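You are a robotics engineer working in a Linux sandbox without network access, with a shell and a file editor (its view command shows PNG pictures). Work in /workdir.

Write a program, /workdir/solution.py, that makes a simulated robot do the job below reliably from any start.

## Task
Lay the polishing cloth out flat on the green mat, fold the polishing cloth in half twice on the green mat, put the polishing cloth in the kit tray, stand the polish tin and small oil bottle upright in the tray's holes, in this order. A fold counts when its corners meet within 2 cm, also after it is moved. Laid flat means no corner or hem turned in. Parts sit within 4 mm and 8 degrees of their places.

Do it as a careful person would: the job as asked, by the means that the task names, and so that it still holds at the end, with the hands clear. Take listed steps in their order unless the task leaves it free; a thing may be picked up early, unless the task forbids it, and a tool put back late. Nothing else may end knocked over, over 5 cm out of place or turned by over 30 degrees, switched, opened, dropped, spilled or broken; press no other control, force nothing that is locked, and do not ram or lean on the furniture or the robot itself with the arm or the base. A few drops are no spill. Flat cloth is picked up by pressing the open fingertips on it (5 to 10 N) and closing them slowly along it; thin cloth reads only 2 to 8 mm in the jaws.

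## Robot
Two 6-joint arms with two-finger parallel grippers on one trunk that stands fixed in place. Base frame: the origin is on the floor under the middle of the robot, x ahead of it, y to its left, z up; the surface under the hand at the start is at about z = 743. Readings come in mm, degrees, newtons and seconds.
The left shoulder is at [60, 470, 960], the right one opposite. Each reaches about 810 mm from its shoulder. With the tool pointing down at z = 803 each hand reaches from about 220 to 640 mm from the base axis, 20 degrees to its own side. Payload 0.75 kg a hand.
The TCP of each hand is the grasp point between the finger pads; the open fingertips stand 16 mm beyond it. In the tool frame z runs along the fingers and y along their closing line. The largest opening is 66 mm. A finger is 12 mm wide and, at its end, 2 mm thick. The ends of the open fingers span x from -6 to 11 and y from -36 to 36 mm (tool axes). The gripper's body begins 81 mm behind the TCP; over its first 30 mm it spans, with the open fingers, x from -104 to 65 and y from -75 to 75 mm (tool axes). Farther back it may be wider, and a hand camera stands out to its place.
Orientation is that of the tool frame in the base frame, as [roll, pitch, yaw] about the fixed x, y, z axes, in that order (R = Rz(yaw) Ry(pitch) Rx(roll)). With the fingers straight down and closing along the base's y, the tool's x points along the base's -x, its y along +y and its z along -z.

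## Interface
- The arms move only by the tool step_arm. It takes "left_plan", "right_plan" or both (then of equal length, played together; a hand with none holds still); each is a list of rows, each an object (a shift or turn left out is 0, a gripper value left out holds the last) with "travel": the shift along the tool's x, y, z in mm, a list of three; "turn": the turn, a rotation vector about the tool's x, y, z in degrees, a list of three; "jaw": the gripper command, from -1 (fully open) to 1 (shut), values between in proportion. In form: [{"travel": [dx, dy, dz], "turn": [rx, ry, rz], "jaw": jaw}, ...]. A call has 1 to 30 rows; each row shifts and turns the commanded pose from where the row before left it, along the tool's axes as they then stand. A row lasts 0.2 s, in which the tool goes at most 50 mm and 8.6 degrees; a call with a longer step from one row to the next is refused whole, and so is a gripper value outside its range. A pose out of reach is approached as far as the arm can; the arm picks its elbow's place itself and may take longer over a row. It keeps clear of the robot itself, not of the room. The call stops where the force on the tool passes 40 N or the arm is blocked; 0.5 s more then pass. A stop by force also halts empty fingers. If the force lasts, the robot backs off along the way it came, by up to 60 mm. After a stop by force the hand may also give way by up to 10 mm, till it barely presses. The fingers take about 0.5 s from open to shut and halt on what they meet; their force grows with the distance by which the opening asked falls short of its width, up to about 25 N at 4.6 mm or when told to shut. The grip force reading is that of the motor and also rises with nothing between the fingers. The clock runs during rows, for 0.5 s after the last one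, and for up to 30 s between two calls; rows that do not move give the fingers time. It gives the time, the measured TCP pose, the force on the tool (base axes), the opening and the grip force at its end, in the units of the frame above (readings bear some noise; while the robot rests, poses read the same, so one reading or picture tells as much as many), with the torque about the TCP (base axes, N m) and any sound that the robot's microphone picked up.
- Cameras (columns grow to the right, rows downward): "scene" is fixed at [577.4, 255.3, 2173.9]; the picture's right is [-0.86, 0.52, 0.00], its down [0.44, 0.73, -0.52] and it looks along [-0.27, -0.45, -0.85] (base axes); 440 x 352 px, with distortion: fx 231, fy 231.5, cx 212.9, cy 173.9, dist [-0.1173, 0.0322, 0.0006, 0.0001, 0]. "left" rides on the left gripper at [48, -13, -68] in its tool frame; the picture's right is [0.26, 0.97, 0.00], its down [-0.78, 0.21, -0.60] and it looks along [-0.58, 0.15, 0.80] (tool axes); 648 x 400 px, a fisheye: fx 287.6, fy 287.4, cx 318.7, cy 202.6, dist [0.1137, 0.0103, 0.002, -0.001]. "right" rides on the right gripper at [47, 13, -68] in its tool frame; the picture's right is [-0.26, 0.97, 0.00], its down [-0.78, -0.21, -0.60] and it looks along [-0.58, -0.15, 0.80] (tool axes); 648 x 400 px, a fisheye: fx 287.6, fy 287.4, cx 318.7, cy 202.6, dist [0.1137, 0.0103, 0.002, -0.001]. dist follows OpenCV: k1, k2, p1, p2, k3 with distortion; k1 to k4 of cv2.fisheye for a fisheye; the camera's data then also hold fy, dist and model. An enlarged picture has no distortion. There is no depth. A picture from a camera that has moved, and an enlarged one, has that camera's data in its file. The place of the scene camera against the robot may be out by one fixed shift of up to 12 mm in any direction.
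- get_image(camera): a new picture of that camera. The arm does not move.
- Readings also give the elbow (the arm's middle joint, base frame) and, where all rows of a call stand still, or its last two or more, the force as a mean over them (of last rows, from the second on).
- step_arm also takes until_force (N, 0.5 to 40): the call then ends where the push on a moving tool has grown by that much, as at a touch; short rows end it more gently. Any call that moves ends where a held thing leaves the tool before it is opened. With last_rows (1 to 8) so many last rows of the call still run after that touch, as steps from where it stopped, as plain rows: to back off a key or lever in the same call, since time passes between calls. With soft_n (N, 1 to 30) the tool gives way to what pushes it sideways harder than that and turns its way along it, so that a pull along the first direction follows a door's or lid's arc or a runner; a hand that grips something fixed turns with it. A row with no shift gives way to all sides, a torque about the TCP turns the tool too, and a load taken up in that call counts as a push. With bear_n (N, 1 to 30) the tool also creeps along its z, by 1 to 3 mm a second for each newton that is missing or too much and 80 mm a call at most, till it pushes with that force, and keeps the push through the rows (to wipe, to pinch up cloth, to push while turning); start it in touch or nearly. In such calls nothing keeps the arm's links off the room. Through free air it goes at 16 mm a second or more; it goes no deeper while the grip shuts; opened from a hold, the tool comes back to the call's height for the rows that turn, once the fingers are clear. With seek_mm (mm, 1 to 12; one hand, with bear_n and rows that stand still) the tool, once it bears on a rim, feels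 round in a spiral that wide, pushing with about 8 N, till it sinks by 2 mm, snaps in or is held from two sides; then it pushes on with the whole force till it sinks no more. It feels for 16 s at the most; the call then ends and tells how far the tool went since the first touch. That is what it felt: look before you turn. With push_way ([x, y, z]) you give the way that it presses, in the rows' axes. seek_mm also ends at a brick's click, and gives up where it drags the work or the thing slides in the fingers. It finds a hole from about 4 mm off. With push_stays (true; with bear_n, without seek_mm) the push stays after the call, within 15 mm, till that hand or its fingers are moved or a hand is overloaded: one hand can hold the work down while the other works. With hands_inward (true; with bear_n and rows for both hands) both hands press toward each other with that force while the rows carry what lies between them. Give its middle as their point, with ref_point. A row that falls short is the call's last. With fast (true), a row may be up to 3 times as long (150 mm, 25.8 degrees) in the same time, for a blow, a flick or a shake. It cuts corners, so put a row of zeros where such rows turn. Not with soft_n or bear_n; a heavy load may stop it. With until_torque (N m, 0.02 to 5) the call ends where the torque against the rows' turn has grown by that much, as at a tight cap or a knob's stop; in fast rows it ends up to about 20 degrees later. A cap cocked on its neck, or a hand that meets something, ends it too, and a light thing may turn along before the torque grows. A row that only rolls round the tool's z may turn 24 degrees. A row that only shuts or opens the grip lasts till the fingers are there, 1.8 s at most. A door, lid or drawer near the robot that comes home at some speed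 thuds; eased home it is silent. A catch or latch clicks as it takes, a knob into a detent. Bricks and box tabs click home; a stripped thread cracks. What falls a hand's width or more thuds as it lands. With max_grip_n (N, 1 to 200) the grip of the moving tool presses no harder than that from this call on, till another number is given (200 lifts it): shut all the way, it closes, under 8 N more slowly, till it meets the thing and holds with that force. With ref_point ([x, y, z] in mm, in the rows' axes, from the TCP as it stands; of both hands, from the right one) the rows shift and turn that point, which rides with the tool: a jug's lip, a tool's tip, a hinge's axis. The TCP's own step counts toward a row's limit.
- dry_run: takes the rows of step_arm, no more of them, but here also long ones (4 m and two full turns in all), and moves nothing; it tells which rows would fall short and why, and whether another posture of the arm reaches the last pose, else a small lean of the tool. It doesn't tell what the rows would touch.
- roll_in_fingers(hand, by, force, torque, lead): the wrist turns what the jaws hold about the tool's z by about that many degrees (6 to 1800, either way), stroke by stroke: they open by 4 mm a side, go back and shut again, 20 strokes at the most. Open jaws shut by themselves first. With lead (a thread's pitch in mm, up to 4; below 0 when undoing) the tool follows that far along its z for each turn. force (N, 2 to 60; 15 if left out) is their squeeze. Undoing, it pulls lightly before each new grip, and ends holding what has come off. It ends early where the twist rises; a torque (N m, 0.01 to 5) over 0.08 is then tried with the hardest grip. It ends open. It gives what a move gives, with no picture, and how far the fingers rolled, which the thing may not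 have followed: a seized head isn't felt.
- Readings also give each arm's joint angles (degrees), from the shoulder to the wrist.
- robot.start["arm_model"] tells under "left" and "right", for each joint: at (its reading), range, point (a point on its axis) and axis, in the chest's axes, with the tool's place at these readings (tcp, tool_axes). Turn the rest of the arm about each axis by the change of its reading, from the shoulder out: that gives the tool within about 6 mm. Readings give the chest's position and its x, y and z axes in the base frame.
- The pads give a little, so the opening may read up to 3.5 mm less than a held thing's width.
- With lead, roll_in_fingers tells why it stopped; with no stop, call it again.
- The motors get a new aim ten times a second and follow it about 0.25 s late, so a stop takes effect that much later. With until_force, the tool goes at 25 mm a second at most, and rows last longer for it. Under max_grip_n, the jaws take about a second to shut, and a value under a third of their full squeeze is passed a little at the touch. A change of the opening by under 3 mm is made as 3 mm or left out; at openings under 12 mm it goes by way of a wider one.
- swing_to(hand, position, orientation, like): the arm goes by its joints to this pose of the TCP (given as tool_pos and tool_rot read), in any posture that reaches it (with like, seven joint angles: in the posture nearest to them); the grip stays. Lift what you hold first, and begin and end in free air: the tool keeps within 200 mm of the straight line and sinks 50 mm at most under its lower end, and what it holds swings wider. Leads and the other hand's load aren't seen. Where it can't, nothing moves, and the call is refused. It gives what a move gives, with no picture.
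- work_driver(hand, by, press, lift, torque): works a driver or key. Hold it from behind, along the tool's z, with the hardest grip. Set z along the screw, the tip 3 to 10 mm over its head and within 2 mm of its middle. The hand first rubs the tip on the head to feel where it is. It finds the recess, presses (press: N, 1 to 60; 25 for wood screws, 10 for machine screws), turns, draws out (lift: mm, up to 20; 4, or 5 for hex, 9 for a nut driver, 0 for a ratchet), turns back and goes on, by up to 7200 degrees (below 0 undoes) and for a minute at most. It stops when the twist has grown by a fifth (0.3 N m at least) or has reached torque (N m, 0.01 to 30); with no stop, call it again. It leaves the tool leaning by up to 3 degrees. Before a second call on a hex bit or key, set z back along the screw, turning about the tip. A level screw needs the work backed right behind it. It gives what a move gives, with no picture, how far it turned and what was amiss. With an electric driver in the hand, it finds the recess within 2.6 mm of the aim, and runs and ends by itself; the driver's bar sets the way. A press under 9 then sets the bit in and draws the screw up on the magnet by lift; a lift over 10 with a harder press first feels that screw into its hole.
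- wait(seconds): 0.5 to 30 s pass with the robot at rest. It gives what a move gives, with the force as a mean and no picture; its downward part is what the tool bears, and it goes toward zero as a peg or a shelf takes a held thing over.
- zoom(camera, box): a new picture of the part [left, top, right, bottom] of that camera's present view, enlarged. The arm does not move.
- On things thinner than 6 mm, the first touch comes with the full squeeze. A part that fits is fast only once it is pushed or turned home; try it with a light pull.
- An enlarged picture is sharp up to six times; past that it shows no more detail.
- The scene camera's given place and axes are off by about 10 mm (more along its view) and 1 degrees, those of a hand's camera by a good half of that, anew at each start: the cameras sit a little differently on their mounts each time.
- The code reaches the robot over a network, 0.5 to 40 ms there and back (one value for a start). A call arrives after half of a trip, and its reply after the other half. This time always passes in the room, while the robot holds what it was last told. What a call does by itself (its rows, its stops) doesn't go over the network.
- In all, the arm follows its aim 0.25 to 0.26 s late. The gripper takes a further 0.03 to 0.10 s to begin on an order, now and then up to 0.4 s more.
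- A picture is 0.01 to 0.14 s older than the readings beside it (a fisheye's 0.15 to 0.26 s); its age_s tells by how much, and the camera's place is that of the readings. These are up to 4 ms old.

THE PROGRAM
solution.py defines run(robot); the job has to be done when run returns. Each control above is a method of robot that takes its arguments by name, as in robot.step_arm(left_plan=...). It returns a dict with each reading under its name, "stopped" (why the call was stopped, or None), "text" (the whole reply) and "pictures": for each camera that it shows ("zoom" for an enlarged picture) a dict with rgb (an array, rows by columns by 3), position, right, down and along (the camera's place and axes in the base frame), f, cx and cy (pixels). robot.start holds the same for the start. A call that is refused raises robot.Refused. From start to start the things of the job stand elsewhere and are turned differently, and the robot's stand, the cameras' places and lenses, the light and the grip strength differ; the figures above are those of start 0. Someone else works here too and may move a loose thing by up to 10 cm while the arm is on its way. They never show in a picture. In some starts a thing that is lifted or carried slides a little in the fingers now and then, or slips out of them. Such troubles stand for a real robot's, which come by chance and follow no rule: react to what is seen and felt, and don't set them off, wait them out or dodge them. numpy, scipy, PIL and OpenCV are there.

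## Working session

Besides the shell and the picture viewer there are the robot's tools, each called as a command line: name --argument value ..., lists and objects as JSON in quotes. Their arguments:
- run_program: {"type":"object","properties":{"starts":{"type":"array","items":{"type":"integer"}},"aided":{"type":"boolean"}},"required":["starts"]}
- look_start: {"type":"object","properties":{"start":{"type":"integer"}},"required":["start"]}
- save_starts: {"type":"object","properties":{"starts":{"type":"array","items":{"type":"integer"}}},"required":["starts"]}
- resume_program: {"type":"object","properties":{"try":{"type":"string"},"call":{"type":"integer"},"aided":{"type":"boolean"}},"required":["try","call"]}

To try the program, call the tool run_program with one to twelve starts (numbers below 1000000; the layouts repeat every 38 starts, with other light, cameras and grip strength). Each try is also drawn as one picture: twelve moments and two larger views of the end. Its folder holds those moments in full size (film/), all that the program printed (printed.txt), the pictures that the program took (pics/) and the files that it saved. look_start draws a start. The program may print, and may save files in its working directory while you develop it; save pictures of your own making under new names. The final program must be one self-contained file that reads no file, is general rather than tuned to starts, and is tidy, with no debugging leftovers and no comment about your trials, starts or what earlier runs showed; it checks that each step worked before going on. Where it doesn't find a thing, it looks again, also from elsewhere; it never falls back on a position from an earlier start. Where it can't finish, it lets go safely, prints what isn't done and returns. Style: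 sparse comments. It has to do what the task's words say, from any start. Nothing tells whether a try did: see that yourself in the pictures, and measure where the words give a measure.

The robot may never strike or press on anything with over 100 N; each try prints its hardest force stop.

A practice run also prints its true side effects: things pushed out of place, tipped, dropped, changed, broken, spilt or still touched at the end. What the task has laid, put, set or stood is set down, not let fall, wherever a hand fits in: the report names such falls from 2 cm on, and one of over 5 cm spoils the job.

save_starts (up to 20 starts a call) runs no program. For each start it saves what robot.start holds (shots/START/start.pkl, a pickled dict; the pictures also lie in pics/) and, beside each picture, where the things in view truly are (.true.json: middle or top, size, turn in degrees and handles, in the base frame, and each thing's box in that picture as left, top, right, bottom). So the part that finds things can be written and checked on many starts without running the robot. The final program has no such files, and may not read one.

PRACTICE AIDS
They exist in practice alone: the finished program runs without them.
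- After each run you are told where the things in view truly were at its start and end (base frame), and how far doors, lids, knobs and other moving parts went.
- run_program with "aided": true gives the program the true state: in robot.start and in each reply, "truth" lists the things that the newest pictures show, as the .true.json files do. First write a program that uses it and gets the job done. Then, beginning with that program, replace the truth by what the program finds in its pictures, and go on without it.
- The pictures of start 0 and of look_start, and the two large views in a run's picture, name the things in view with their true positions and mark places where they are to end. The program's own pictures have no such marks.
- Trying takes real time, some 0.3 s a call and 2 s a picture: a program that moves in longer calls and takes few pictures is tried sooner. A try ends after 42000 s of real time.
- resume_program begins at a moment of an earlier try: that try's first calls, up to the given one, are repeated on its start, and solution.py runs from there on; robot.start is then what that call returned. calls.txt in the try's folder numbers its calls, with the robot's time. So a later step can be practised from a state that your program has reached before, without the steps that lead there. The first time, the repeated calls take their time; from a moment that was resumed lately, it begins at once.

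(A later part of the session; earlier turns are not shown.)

```bash
cd /workdir; ls; ls runs | tail -12; wc -l src/*.py; cd dev; python3 sp.py '040*'
```

```text
__pycache__
build.sh
dev
exp.sh
mont.py
old
pics
runs
shots
solution.py
src
start0
summ.py
039_start21
039_start26
039_start28
039_start3
040_start0
040_start10
040_start11
040_start20
040_start21
040_start26
040_start28
040_start3
  151 src/a_geometry.py
  185 src/b_arm.py
  172 src/c_view.py
  351 src/d_rig.py
  190 src/e_clothsight.py
  353 src/f_cloth.py
  107 src/g_kitsight.py
  178 src/h_kit.py
 1687 total
0: <34 a0.24> p11[1.8 4.6] lay132/158 <63 a0.56> p21[1.5 1.5] lay228/227 <90 a0.90> p22[2.2 1.5] lay296/272 <124 a1.01 u1.1> p22[1.8 2.0] fold <159 [162 329 163 332] b [2 1 5 3] r4 s8 a0.51 [100 100 100 2]  MIS [8, 17]> lifts_stackFAIL lifts_stack p22[1.8 2.2] fold <211 [165 176 167 161] b [3 2 7 3] r6 s21 a0.26 [2 100 100 6]  MIS 27> p1[66.0 6.2] pack <238 [162 171 169 161] b [2 0 7 5] r7 s16 a0.26 [21 100 100 8]  MIS 25> t344
10: <34 a0.27> p12[1.5 1.9] lay296/282 <58 a0.98 u0.5> p22[1.6 1.8] fold <107 [163 324 164 332] b [2 2 7 1] r5 s15 a0.51 [100 100 100 3]  MIS [8, 5]> lifts_stack p22[1.8 2.2] fold <145 [169 170 162 157] b [2 1 9 2] r7 s20 a0.26 [1 100 100 4]  MIS 24> p1[66.0 7.2] pack <173 [168 165 162 167] b [1 2 0 7] r6 s12 a0.26 [13 100 100 27]  MIS 24> p1[66.0 4.5] trail unpack <200 a0.18> p21[1.6 1.5] lay108/93 <227 a0.38> p12[1.6 1.8] lay208/207 <256 a0.93 u2.9> p22[1.9 1.9] lay296/258 <278 a0.99 u0.9> p22[1.8 1.6] fold <313 [159 329 163 331] b [4 1 4 5] r4 s10 a0.50 [99 100 100 1]  MIS [12, 8]> lifts_stackFAIL lifts_stackFAIL lifts_stackFAIL lifts_stack p22[1.5 2.7] fold <396 [170 178 165 156] b [5 5 7 3] r5 s25 a0.26 [3 100 100 2]  MIS 21> p1[65.8 1.8] pack <420 [165 186 167 159] b [5 4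 10 3] r7 s30 a0.27 [9 100 99 21]  MIS 34> t588
11: <34 a0.28> p12[1.6 1.9] lay260/240 <64 a0.97 u2.3> p22[1.9 1.6] lay292/260 <86 a1.00 u0.6> p22[1.9 1.6] fold <121 [154 327 149 329] b [2 3 6 2] r7 s33 a0.47 [100 100 100 2]  MIS [19, 27]> lifts_stackFAIL lifts_stackFAIL lifts_stack p22[1.6 2.2] fold <193 [170 173 189 161] b [5 4 2 19] r17 s24 a0.28 [8 100 94 15]  MIS 52> p1[65.7 3.4] pack <229 [164 170 195 169] b [4 4 3 23] r23 s23 a0.28 [13 100 93 21]  MIS 57> t295
20: <34 a0.21> p12[2.0 1.2] lay284/290 <72 a0.99 u0.5> p22[1.6 2.0] fold <109 [159 323 163 330] b [2 3 1 8] r7 s7 a0.50 [100 100 99 1]  MIS [15, 4]> lifts_stack p22[1.6 2.0] fold <149 [168 176 166 156] b [3 2 7 2] r5 s25 a0.26 [1 100 100 4]  MIS 33> p1[65.5 2.7] pack <172 [164 166 167 160] b [2 0 0 3] r3 s16 a0.26 [4 100 100 11]  MIS 33> p1[65.5 3.5] trail unpack <199 a0.20> p11[1.2 1.2] lay228/374 <233 a0.75> p11[2.0 1.6] lay264/265 <260 a0.99 u1.0> p22[2.0 1.6] fold <297 [164 327 161 328] b [3 7 5 4] r5 s10 a0.50 [100 99 100 1]  MIS [23, 11]> lifts_stackFAIL lifts_stackFAIL lifts_stackFAIL lifts_stackFAIL p22[2.0 32.8] foldFAIL t494
21: <38 a0.24> p11[1.7 1.8] lay136/149 <65 a0.53> p22[1.8 1.8] lay212/238 <100 a0.99 u2.7> p11[1.8 1.7] lay260/267 <123 a1.01 u0.4> p22[1.7 1.7] lay272/273 <145 a1.00 u0.5> p22[1.7 1.7] fold <180 [162 326 164 328] b [3 4 3 1] r3 s9 a0.50 [100 100 100 1]  MIS [4, 8]> lifts_stack p22[2.0 2.2] fold <241 [167 166 159 177] b [2 1 5 18] r12 s27 a0.26 [1 100 99 7]  MIS 45> p1[65.6 3.4] pack <273 [168 176 170 177] b [1 2 10 15] r12 s15 a0.28 [25 100 97 23]  MIS 34> t386
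26: <38 a0.27> p21[1.6 2.0] lay272/245 <67 a0.99 u1.4> p21[1.6 1.6] lay260/260 <94 a1.00 u1.0> p22[1.6 1.6] fold <129 [163 326 162 331] b [3 1 2 3] r3 s7 a0.51 [100 100 100 2]  MIS [7, 13]> lifts_stackFAIL lifts_stack p22[2.2 2.3] fold <184 [171 172 164 161] b [14 2 4 8] r11 s21 a0.26 [3 100 100 6]  MIS 26> p1[65.6 7.3] pack <208 [163 177 175 161] b [12 2 5 10] r10 s21 a0.27 [19 100 100 62]  MIS 29> p1[65.6 3.2] trail unpack <239 a0.20> p22[2.3 3.3] lay136/100 <288 a0.32> p22[1.8 1.5] lay196/415 <341 a0.49> p21[1.6 1.4] lay228/232 <369 a0.97 u2.1> p21[1.6 1.8] lay260/228 <397 a0.93 u2.2> p12[1.6 1.8] lay284/270 <424 a0.98 u2.3> p11[1.4 1.6] lay236/236 <452 a0.99 u1.9> p21[1.6 1.6] lay260/253 devmod.Failure: the polishing cloth could not be laid flat t721
28: <34 a0.28> p11[2.4 1.2] lay192/199 <72 a0.69> p21[1.6 1.6] lay272/276 <113 a0.99 u1.0> p22[1.6 1.6] fold <148 [165 320 160 331] b [4 1 0 2] r3 s11 a0.50 [100 100 100 2]  MIS [6, 23]> lifts_stack p22[1.6 2.4] fold <187 [169 165 169 166] b [2 2 10 12] r11 s28 a0.26 [2 100 97 10]  MIS 20> p1[66.0 2.4] pack <214 [163 163 187 171] b [1 2 10 20] r16 s16 a0.27 [9 100 99 23]  MIS 27> p1[66.0 1.6] trail unpack <241 a0.19> p11[1.6 1.2] lay272/239 <280 a0.20> p11[2.4 1.6] lay236/188 <310 a0.59> p11[1.6 1.2] lay272/260 <338 a0.77> p11[1.6 1.6] lay308/281 <368 a0.87> p12[2.0 1.6] lay192/169 <407 a0.60> p12[2.0 1.2] lay188/164 <435 a0.58> p1[65.6 1.6] trail devmod.Failure: the polishing cloth could not be laid flat t711
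3: <38 a0.21> p11[1.8 1.5] lay260/294 <64 a0.98 u0.6> p22[1.5 1.8] fold <99 [161 323 163 334] b [3 3 1 2] r4 s14 a0.51 [100 100 100 2]  MIS [24, 18]> lifts_stackFAIL lifts_stack p22[2.0 2.0] fold <158 [170 175 162 166] b [2 5 9 13] r10 s30 a0.26 [5 100 89 9]  MIS 24> p1[66.0 2.0] pack <181 [166 166 166 162] b [2 4 2 10] r7 s24 a0.26 [21 100 97 42]  MIS 26> p1[66.0 2.2] trail unpack <207 a0.20> p12[1.5 1.3] lay196/319 <238 a0.66> p21[2.0 1.5] lay212/199 <263 a0.84> p22[2.0 1.5] lay264/273 <303 a0.99 u0.9> p22[1.8 1.5] fold <338 [162 324 161 332] b [4 4 0 3] r3 s7 a0.50 [100 100 100 2]  MIS [21, 7]> lifts_stackFAIL lifts_stack p22[1.3 2.0] fold <396 [168 183 162 156] b [5 3 13 2] r8 s32 a0.26 [2 100 98 5]  MIS 35> p1[65.8 2.0] pack <419 [160 188 167 159] b [6 4 10 3] r12 s38 a0.27 [3 100 94 43]  MIS 46> t592
```

```bash
cd /workdir; cat src/f_cloth.py
```

```text
# ---------------------------------------------------------------- handling the cloth

def bar_poses(rows, grips):
    """Poses of hands that hold the ends of a line; rows: x, y, z, bearing, length, pitch."""
    rows = np.reshape(rows, (-1, 6))
    turns = rot_z(rows[:, 3]) @ turn_about(0, rows[:, 5])
    return {hand: frame(rows[:, :3] + SIDE[hand] * rows[:, 4:5] / 2 * turns[:, :, 0], turns @ grips[hand])
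            for hand in HANDS}


class ClothWork:
    """Looks at the cloth, spreads it, folds it and packs it."""

    TRIES = 16
    PINCH_GAP = 24.0
    PRESS = 7.0
    # how far a pinch's middle lies inside the hem, and how far from a corner or a crease
    HEM_DEPTH = 4.5
    EAR = 28.0
    CREASE_EAR = 14.0
    STACK_ROLL = 5.0
    # where the two creases are to lie, from the spot before the robot
    CREASES = np.array([-100.0, -175.0])
    # the way of a hem that is folded over: distance short of the other hem, height, pitch
    ARC = [(158, 165, 0), (135, 135, 5), (90, 92, 12), (50, 50, 20), (24, 26, 25)]

    def __init__(self, rig):
        self.rig = rig
        self.arms = rig.arms
        self.extent = box_of((0, 0), MAT_HALF - 40)

    def survey(self):
        """The cloth as both hands see it."""
        rig = self.rig
        for spare in (2, 1, 0):
            poses = {hand: arm.home for hand, arm in self.arms.items()}
            for hand in ("right", "left", "right"):
                pose = rig.lookout(hand, self.extent, partner=poses[OTHER[hand]])
                poses[hand] = poses[hand] if pose is None else pose
            rig.swing(poses, dict.fromkeys(HANDS, FULL_GAP))
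            views = {hand: rig.look(hand) for hand in HANDS}
            centre = self.extent.mean(0)
            sheets = {hand: ClothMap(view, centre) for hand, view in views.items()}
            if min(sheet.area for sheet in sheets.values()) < 3000:
                self.extent = box_of(centre / 2, MAT_HALF + 60)
                continue
            aimed, self.extent = self.extent, hull_of(Patch(list(sheets.values())).ring, 15)
            missed = max(rig.hidden(hand, poses[hand][None], self.extent, self.arms[OTHER[hand]].goal) for hand in HANDS)
            if missed == 0 or norm(hull_of(aimed, 0) - self.extent).mean() < 25 or not spare:
                return Patch([ClothMap(rig.zoom(hand, views[hand], hull_of(sheet.points(), 25)), centre)
                              for hand, sheet in sheets.items()])
        raise Failure("the polishing cloth was not found")

    def pinch_options(self, hand, point, inward, turn=0.0, upright=1.0, skew=30, roll=1.5):
        """The poses for a pinch at a point with the jaws closing along inward, and their costs.

        The wrist is to have room for a turn afterwards. The roll lowers the outer finger."""
        arm, yaw = self.arms[hand], bearing(inward) - 90
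        flips, skews, tilts = (a.ravel() for a in np.meshgrid([0, 180], np.arange(-skew, skew + 1, 10), np.arange(-42, 43, 6)))
        yaws = yaw + flips + skews
        points = point + 4 * np.sign(tilts)[:, None] * heading(yaws)
        poses = frame(np.c_[points, 1 + 6 * np.abs(np.sin(np.radians(tilts)))],
                      rot_vec(at(roll * heading(yaw), 0)) @ rot_z(yaws) @ rot_y(180 - tilts))
        twists = wrap(yaws - arm.outward(point)) + np.c_[[0, turn + arm.outward(point) + SIDE[hand] * 55]]
        costs = upright * (tilts / 45) ** 2 + (skews / 35) ** 2 + ((twists / 160) ** 8).sum(0)
        ok = self.rig.clear_above(hand, poses) & (arm.solve(poses)[:, 1] < arm.high[1] - 1.5)
        return poses[ok], costs[ok]

    def pair_option(self, aims):
        """The cost and the poses of the best pinch by both hands."""
        poses, costs = zip(*(self.pinch_options(hand, *aims[hand]) for hand in HANDS))
        left, right = (self.arms[hand].solve(T) for hand, T in zip(HANDS, poses))
        total = np.where(self.rig.apart({"left": left[:, None], "right": right}) > 14, np.add.outer(*costs), np.inf)
        if not np.isfinite(total).any():
            return np.inf, None
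        return total.min(), {hand: T[i] for hand, T, i in zip(HANDS, poses, np.unravel_index(total.argmin(), total.shape))}

    def pinch(self, poses, edges, ways, stacked=(), gap=PINCH_GAP):
        """Presses the open fingertips on hems and closes them; tells whether all hands hold some cloth.

        Each hand has a point of its edge and the way inward, or a corner and also the way along the hem.
        Those in stacked are to take two layers. A hand that fails tries again with a deeper bite."""
        rig, empty = self.rig, dict(poses)

        def above(height):
            return {hand: shifted(T, height * UP) for hand, T in empty.items()}

        rig.withdraw([hand for hand in HANDS if hand not in poses])
        rig.swing(above(65), dict.fromkeys(poses, gap))
        for deeper, roll in ((0, 0), (1, 3), (3, -3), (5, 1)):
            gap += deeper
            for hand, pose in empty.items():
                edge, inward = self.find_edge(hand, edges[hand], ways[hand]), ways[hand][0]
                empty[hand] = frame(pose[:3, 3] + at(edge - edges[hand] + deeper / 2 * inward, 0),
                                    rot_vec(at(-roll * perp(inward), 0)) @ pose[:3, :3])
                edges[hand] = edge
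            rig.move(above(16), 70, dict.fromkeys(empty, gap), rest=1, close=True)
            rig.trim(empty)
            rig.move(above(0), 30, close=True)
            self.scoop(empty, ways, gap)
            empty = {hand: T for hand, T in empty.items() if self.arms[hand].gap < 0.9
                     or hand in stacked and not self.lifts_stack(hand, edges[hand], ways[hand])}
            if not empty:
                break
            rig.move({hand: shifted(self.arms[hand].target, -12 * UP) for hand in empty}, 50, close=True)
            rig.jaws(empty, [14, gap])
            rig.move({hand: [above(12)[hand], above(55)[hand]] for hand in empty}, 80, close=True)
        return not empty and self.holding(poses)

    def scoop(self, poses, ways, gap):
        """Closes the jaws on the mat with the inner fingers all but standing still, and lifts the hands a little."""
        rig, share = self.rig, np.arange(1, 13) / 12
        strides = {hand: at(0.4 * gap * T[:2, 1] * np.sign(T[:2, 1] @ ways[hand][0]), 0) for hand, T in poses.items()}
        joints = {hand: self.arms[hand].solve(np.array([shifted(T, k * strides[hand]) for k in share])) for hand, T in poses.items()}
        rig.jaws(poses, [gap] * 2, [self.PRESS / 2, self.PRESS])
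        rig.follow(joints, dict.fromkeys(poses, gap * (1 - share[1::2].repeat(2))), self.PRESS)
        rig.jaws(poses, [0, 0, 0], [self.PRESS, self.PRESS, 0])
        rig.move({hand: shifted(T, strides[hand] + 20 * UP) for hand, T in poses.items()}, 60, dict.fromkeys(poses, 0), close=True)

    def find_edge(self, hand, guess, ways):
        """The hem or corner below a hand, where its own camera shows it; else the guess."""
        sheet = ClothMap(self.rig.look(hand), guess)
        corner = sheet.corner(guess, ways, 20) if len(ways) == 2 else None
        guess = guess if corner is None else corner
        return guess + (sheet.border(guess + 24 * sum(ways[1:]), ways[0], 20) or 0) * ways[0]

    def lifts_stack(self, hand, corner, ways):
        """Draws the pinched corner back a little to see that no layer has stayed behind."""
        pose = self.arms[hand].target
        self.rig.move({hand: shifted(pose, at(12 * ways[0], 8))}, 60, close=True)
        sheet = ClothMap(self.rig.look(hand, learn=False), corner)
        self.rig.move({hand: pose}, 60, close=True)
        return sheet.sample(sheet.cloth, corner + np.mgrid[4:13:2, 16:42:2].reshape(2, -1).T @ ways).mean() < 0.15

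    def holding(self, hands=HANDS):
        return all(0.3 < self.arms[hand].gap < 15 for hand in hands)

    def carry(self, ways, speed, ease=True):
        """Takes the hands along their ideal ways; tells whether they still hold the cloth."""
        return not self.rig.move(self.rig.steer(ways), speed, ease=ease) and self.holding(ways)

    def attempt(self, step, *arguments):
        """Runs a step and leaves the hands free, whatever comes of it; tells whether it worked."""
        try:
            return step(*arguments)
        except Failure as failure:
            print("Trying again:", failure)
            return False
        finally:
            self.let_down()

    def let_down(self):
        """Draws what the hands still hold out on the mat, and frees them."""
        holders = [hand for hand in HANDS if self.holding([hand])]
        shut = [hand for hand in HANDS if hand not in holders and self.arms[hand].gap < 15]
        if shut:
            self.rig.jaws(shut, [self.PINCH_GAP])
        if holders:
            self.rig.withdraw([hand for hand in HANDS if hand not in holders])
            middle = np.mean([self.arms[hand].target[:3, 3] for hand in holders], 0)
            end = self.place + [-120, 170 * np.mean([SIDE[hand] for hand in holders])]
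            shift = at((end - middle[:2]) * min(middle[2] / 250, 1), 15 - middle[2])
            with contextlib.suppress(Failure):
                self.carry({hand: shifted(self.arms[hand].target, shift) for hand in holders}, 120)
            self.release(holders, -np.eye(2)[0] * (middle[2] > 50))
        if holders or shut:
            self.extent = box_of((0, 0), MAT_HALF - 40)

    def release(self, hands, onward):
        """Opens the jaws, keeping the lower fingertip at its height, and draws them off the cloth."""
        rig = self.rig
        poses = {hand: self.arms[hand].target for hand in hands}
        gaps = np.array([14, 20, 26, 26, 26])
        rig.follow({hand: self.arms[hand].solve(np.array([shifted(T, at(onward * gap / 5, 1 + gap / 2 * abs(T[2, 1]))) for gap in gaps]))
                    for hand, T in poses.items()}, dict.fromkeys(hands, gaps))
        rig.move(rig.steer({hand: [shifted(self.arms[hand].target, at(26 * onward, z)) for z in (3, 60)] for hand in hands}), 70, close=True)

    @property
    def place(self):
        """Where the open cloth's middle belongs."""
        free = MAT_HALF - CLOTH / 2
        return np.clip(self.rig.front + [25, 25], 24 - free, free - 15)

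    @property
    def bar(self):
        """The line between the hands, as a row for bar_poses."""
        left, right = (self.arms[hand].target[:3, 3] for hand in HANDS)
        return np.r_[(left + right) / 2, 90 + wrap(bearing(left - right) - 90), norm(left - right), 0]

    def hem_pinch(self, views, shunned):
        """The pinch of the best stretch of hem at both ends, how the hands sit on it, and its length."""
        choices = []
        for spots in views:
            first, last, length, worth = spots.runs()
            fresh = np.prod([1 - 0.6 * (norm(spots.points - p) < 15) for p in [(1e3, 1e3), *shunned]], 0)
            ease = {hand: fresh * np.interp(norm(spots.points - arm.root), [590, 660, 715], [1, 0.85, 0])
                    for hand, arm in self.arms.items()}
            for sense, ends in ((1, (first, last)), (-1, (last, first))):
                turns = wrap(90 - bearing(spots.points[ends[0]] - spots.points[ends[1]]))
                score = worth * ease["left"][ends[0]] * ease["right"][ends[1]] * np.interp(np.abs(turns), [0, 95, 120], [1, 0.85, 0])
                for _ in range(5):
                    k = np.argmax(score)
                    holds = {hand: spots.hold(i[k], sense * SIDE[hand]) for hand, i in zip(HANDS, ends)}
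                    choices.append((score[k], sense, holds, length[k]))
                    score = score * (np.abs(first - first[k]) + np.abs(last - last[k]) > 8)
        for score, sense, holds, length in sorted(choices, key=lambda choice: -choice[0]):
            edges, ways = ({hand: hold[k] for hand, hold in holds.items()} for k in (0, 1))
            yaws = {hand: bearing(sense * perp(ways[hand][0])) for hand in HANDS}
            cost, poses = self.pair_option({
                hand: (edges[hand] + [self.HEM_DEPTH, self.EAR][:len(ways[hand])] @ ways[hand], ways[hand][0], wrap(90 - yaw))
                for hand, yaw in yaws.items()})
            if cost < 2.5 and score > 0.02:
                return poses, edges, ways, {hand: rot_z(-yaws[hand]) @ T[:3, :3] for hand, T in poses.items()}, length
        return None

    def lay_out(self, poses, edges, ways, grips, length):
        """Hangs the cloth by a hem, draws that taut, and lays the cloth down toward the robot."""
        if not self.pinch(poses, edges, ways):
            return False
        end = self.place - [CLOTH / 2 - 16, 0]
        first, span = self.bar, max(min(length, 270) - 20, self.bar[4] - 10)
        aside = max(abs(end[1] - arm.root[1]) for arm in self.arms.values()) - span / 2
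        reach = np.sqrt(np.interp(span, [120, 250], [720, 755]) ** 2 - aside ** 2)
        start = np.array([min(end[0] + 410, self.arms["left"].root[0] + reach), end[1]])
        top = np.r_[start, CLOTH + 35, 90, span, 0]
        share = np.linspace(0, 1, 9)[1:, None] ** [1.8, 1, 0.7, 1, 1, 1]
        if not self.carry(bar_poses(first + share * (top - first), grips), 150):
            return False
        taut = span
        while span < taut + 10 and span < 400:
            span += 22
            if not self.carry(bar_poses([*top[:4], span, 0], grips), 60, False):
                return False
            taut = norm((self.arms["left"].pose - self.arms["right"].pose)[:3, 3])
        hang = np.hypot(CLOTH, CLOTH - min(taut + 20, CLOTH)) + max(taut - CLOTH, 0) / 2
        way = [(start[0] - 5, min(hang + 5, top[2]), 0), (start[0] - 100, hang - 45, 0), (end[0] + 55, 32, -35), (end[0], 11, -35)]
        if not self.carry(bar_poses([(x, end[1], z, 90, taut + 2, pitch) for x, z, pitch in way], grips), 110):
            return False
        self.release(HANDS, np.array([-1.0, 0.0]))
        self.extent = box_of(self.place, [CLOTH / 2 + 15] * 2)
        return True

    def corner_pinch(self, views, shunned):
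        """The best pinch by one hand, at a corner if there is one."""
        choices = []
        for spots, (hand, arm) in itertools.product(views, self.arms.items()):
            score = (0.02 + spots.grade) * (0.3 + ndimage.maximum_filter1d(spots.corner, 11, mode="wrap"))
            score *= np.prod([1 - 0.6 * (norm(spots.points - p) < 15) for p in [(1e3, 1e3), *shunned]], 0)
            score *= np.interp(norm(spots.points - arm.root), [400, 590, 700], [1, 0.9, 0])
            for i in np.argsort(-score)[:12:4]:
                poses, costs = self.pinch_options(hand, spots.points[i] + self.HEM_DEPTH * spots.inward[i], spots.inward[i])
                if len(poses):
                    choices.append((score[i], hand, poses[np.argmin(costs)], spots.points[i], spots.inward[[i]]))
        if not choices:
            raise Failure("the polishing cloth is out of reach")
        return max(choices, key=lambda choice: choice[0])[1:]

    def trail(self, hand, pose, edge, ways, gap=PINCH_GAP):
        """Hangs the cloth from one hand and draws it out along the mat, to bring other hems to light."""
        if self.pinch({hand: pose}, {hand: edge}, {hand: ways}, gap=gap):
            arm = self.arms[hand]
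            points = [at(edge, 250), at(arm.root + 700 * unit(self.place + [40, 0] - arm.root), 440),
                      at(self.place + [-90, SIDE[hand] * 150], 75)]
            self.carry({hand: [hand_pose(p, arm.outward(p)) for p in points]}, 150)

    def unpack(self, point, tray):
        """Takes the cloth out of the tray again, by a pinch near this point."""
        inside = np.clip((apply(np.linalg.inv(tray), at(point, 0)) - WELL)[:2], 45 - WELL_HALF, WELL_HALF - 45)
        point = apply(tray, WELL + at(inside, TRAY_FLOOR + 1))
        hand = self.rig.nearer(point)
        yaw = self.arms[hand].outward(point)
        with self.rig.touching("tray"):
            self.trail(hand, hand_pose(point, yaw), point[:2], heading([yaw + 90]), 44)

    def spread(self):
        """Works the cloth till it lies flat on the mat."""
        shunned, areas = [], []
        for attempt in range(self.TRIES):
            patch = self.survey()
            if patch.unevenness < 1 + 0.03 * attempt and (np.abs(patch.ring) < MAT_HALF + 3).all():
                return patch
            views = [Spots(*patch.sheets), Spots(*patch.sheets[::-1])]
            areas.append(patch.area / CLOTH ** 2)
            stuck = len(areas) > 2 and max(areas[-2:]) < min(areas[-3] + 0.04, 0.75)
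            plan = None if stuck else self.hem_pinch(views, shunned)
            if plan is None:
                plan = self.corner_pinch(views, shunned)
                self.attempt(self.trail, *plan)
                areas, shunned = [], [*shunned, plan[2]]
            elif self.attempt(self.lay_out, *plan):
                shunned = []
            else:
                areas, shunned = [], shunned + [T[:2, 3] for T in plan[0].values()]
        raise Failure("the polishing cloth could not be laid flat")

    def fold(self, patch, axis, stacked=()):
        """Takes the two corners that lie against this axis, and lays them on the other two."""
        rig = self.rig
        side = np.argmax(patch.inward[:, axis])
        onward = patch.inward[side]
        ways = {hand: np.array([onward, -SIDE[hand] * perp(onward)]) for hand in HANDS}
        corners = dict(zip(HANDS, patch.corners[[side, side - 3]]))
        aims = {hand: (corners[hand] + [self.HEM_DEPTH, self.EAR] @ ways[hand], onward, 0, 1, 20) for hand in HANDS}
        for hand in stacked:
            aims[hand] = (*aims[hand][:3], 8, 10, self.STACK_ROLL)
            aims[OTHER[hand]] = (corners[OTHER[hand]] + [self.HEM_DEPTH, self.CREASE_EAR] @ ways[OTHER[hand]], onward, 0, 1, 50)
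        _, poses = self.pair_option(aims)
        if not poses or not self.pinch(poses, corners, ways, stacked):
            return False
        first = self.bar
        grips = {hand: rot_z(-first[3]) @ T[:3, :3] for hand, T in poses.items()}
        aside = (first[:2] - np.mean(list(corners.values()), 0)) @ perp(onward)
        crease = np.maximum(rig.front + self.CREASES, 22 - MAT_HALF)
        if axis:
            crease = first[:2] + onward * (crease[1] - first[1])
        else:
            crease, onward = np.array([crease[0], self.place[1]]), heading(-1)
        if not self.carry(bar_poses([*crease, 232, bearing(onward) + 90, first[4] - 1, 0], grips), 100):
            return False
        end = crease + 153 * onward
        for stage in (self.ARC[:3], self.ARC[3:]):
            end, onward = fit_end([ClothMap(rig.look(hand), end) for hand in HANDS], end, onward, patch.sides[side - 2])
            rows = [(*end + aside * perp(onward) - short * onward, z, bearing(onward) + 90, first[4] - 1, pitch) for short, z, pitch in stage]
            if not self.carry(bar_poses(rows, grips), 90):
                return False
        rig.trim(HANDS)
        if not self.carry(bar_poses([*rows[-1][:2] + 10 * onward, 9 + 3 * len(stacked), *rows[-1][3:]], grips), 40, False):
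            return False
        self.release(HANDS, 0.4 * onward)
        self.extent = box_of(end - CLOTH / 4 * onward, np.abs(onward) * CLOTH / 4 + np.abs(perp(onward)) * first[4] / 2 + 35)
        return True

    def pack(self, patch, tray):
        """Draws the folded cloth by the middle of its last fold over the tray's rim into the well."""
        rig, well = self.rig, apply(tray, WELL)[:2]
        hand = rig.nearer(well)
        side = np.argmin(patch.inward @ (well - patch.centre))
        edge, inward = patch.middles[side], patch.inward[side]
        poses, costs = self.pinch_options(hand, edge + 4 * inward, inward, 0, 8, 0)
        if not len(poses) or not self.pinch({hand: poses[np.argmin(costs)]}, {hand: edge}, {hand: inward[None]}, gap=36):
            return False
        grip = rot_z(-bearing(-inward)) @ self.arms[hand].target[:3, :3]
        across = tray[:2, 1] * np.sign(tray[:2, 1] @ -inward)
        bends = np.array([patch.centre, patch.centre - 25 * inward, well - 220 * across, well - 120 * across, well])
        track = BPoly(bends[:, None], [0, 1])
        share = np.linspace(0, 1, 12)[1:]
        ahead = unit(track(share, 1))
        points = track(share) + (norm(edge - patch.centre) - 14) * ahead
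        heights = np.interp((points - well) @ across, [-190, -135, -40, 45], [35, TRAY_TOP + 33, TRAY_TOP + 28, TRAY_FLOOR + 16])
        with rig.touching("tray"):
            laid = self.carry({hand: frame(np.c_[points, heights], rot_z(bearing(ahead)) @ grip)}, 70)
            self.release([hand], 0.4 * across)
        return laid
```

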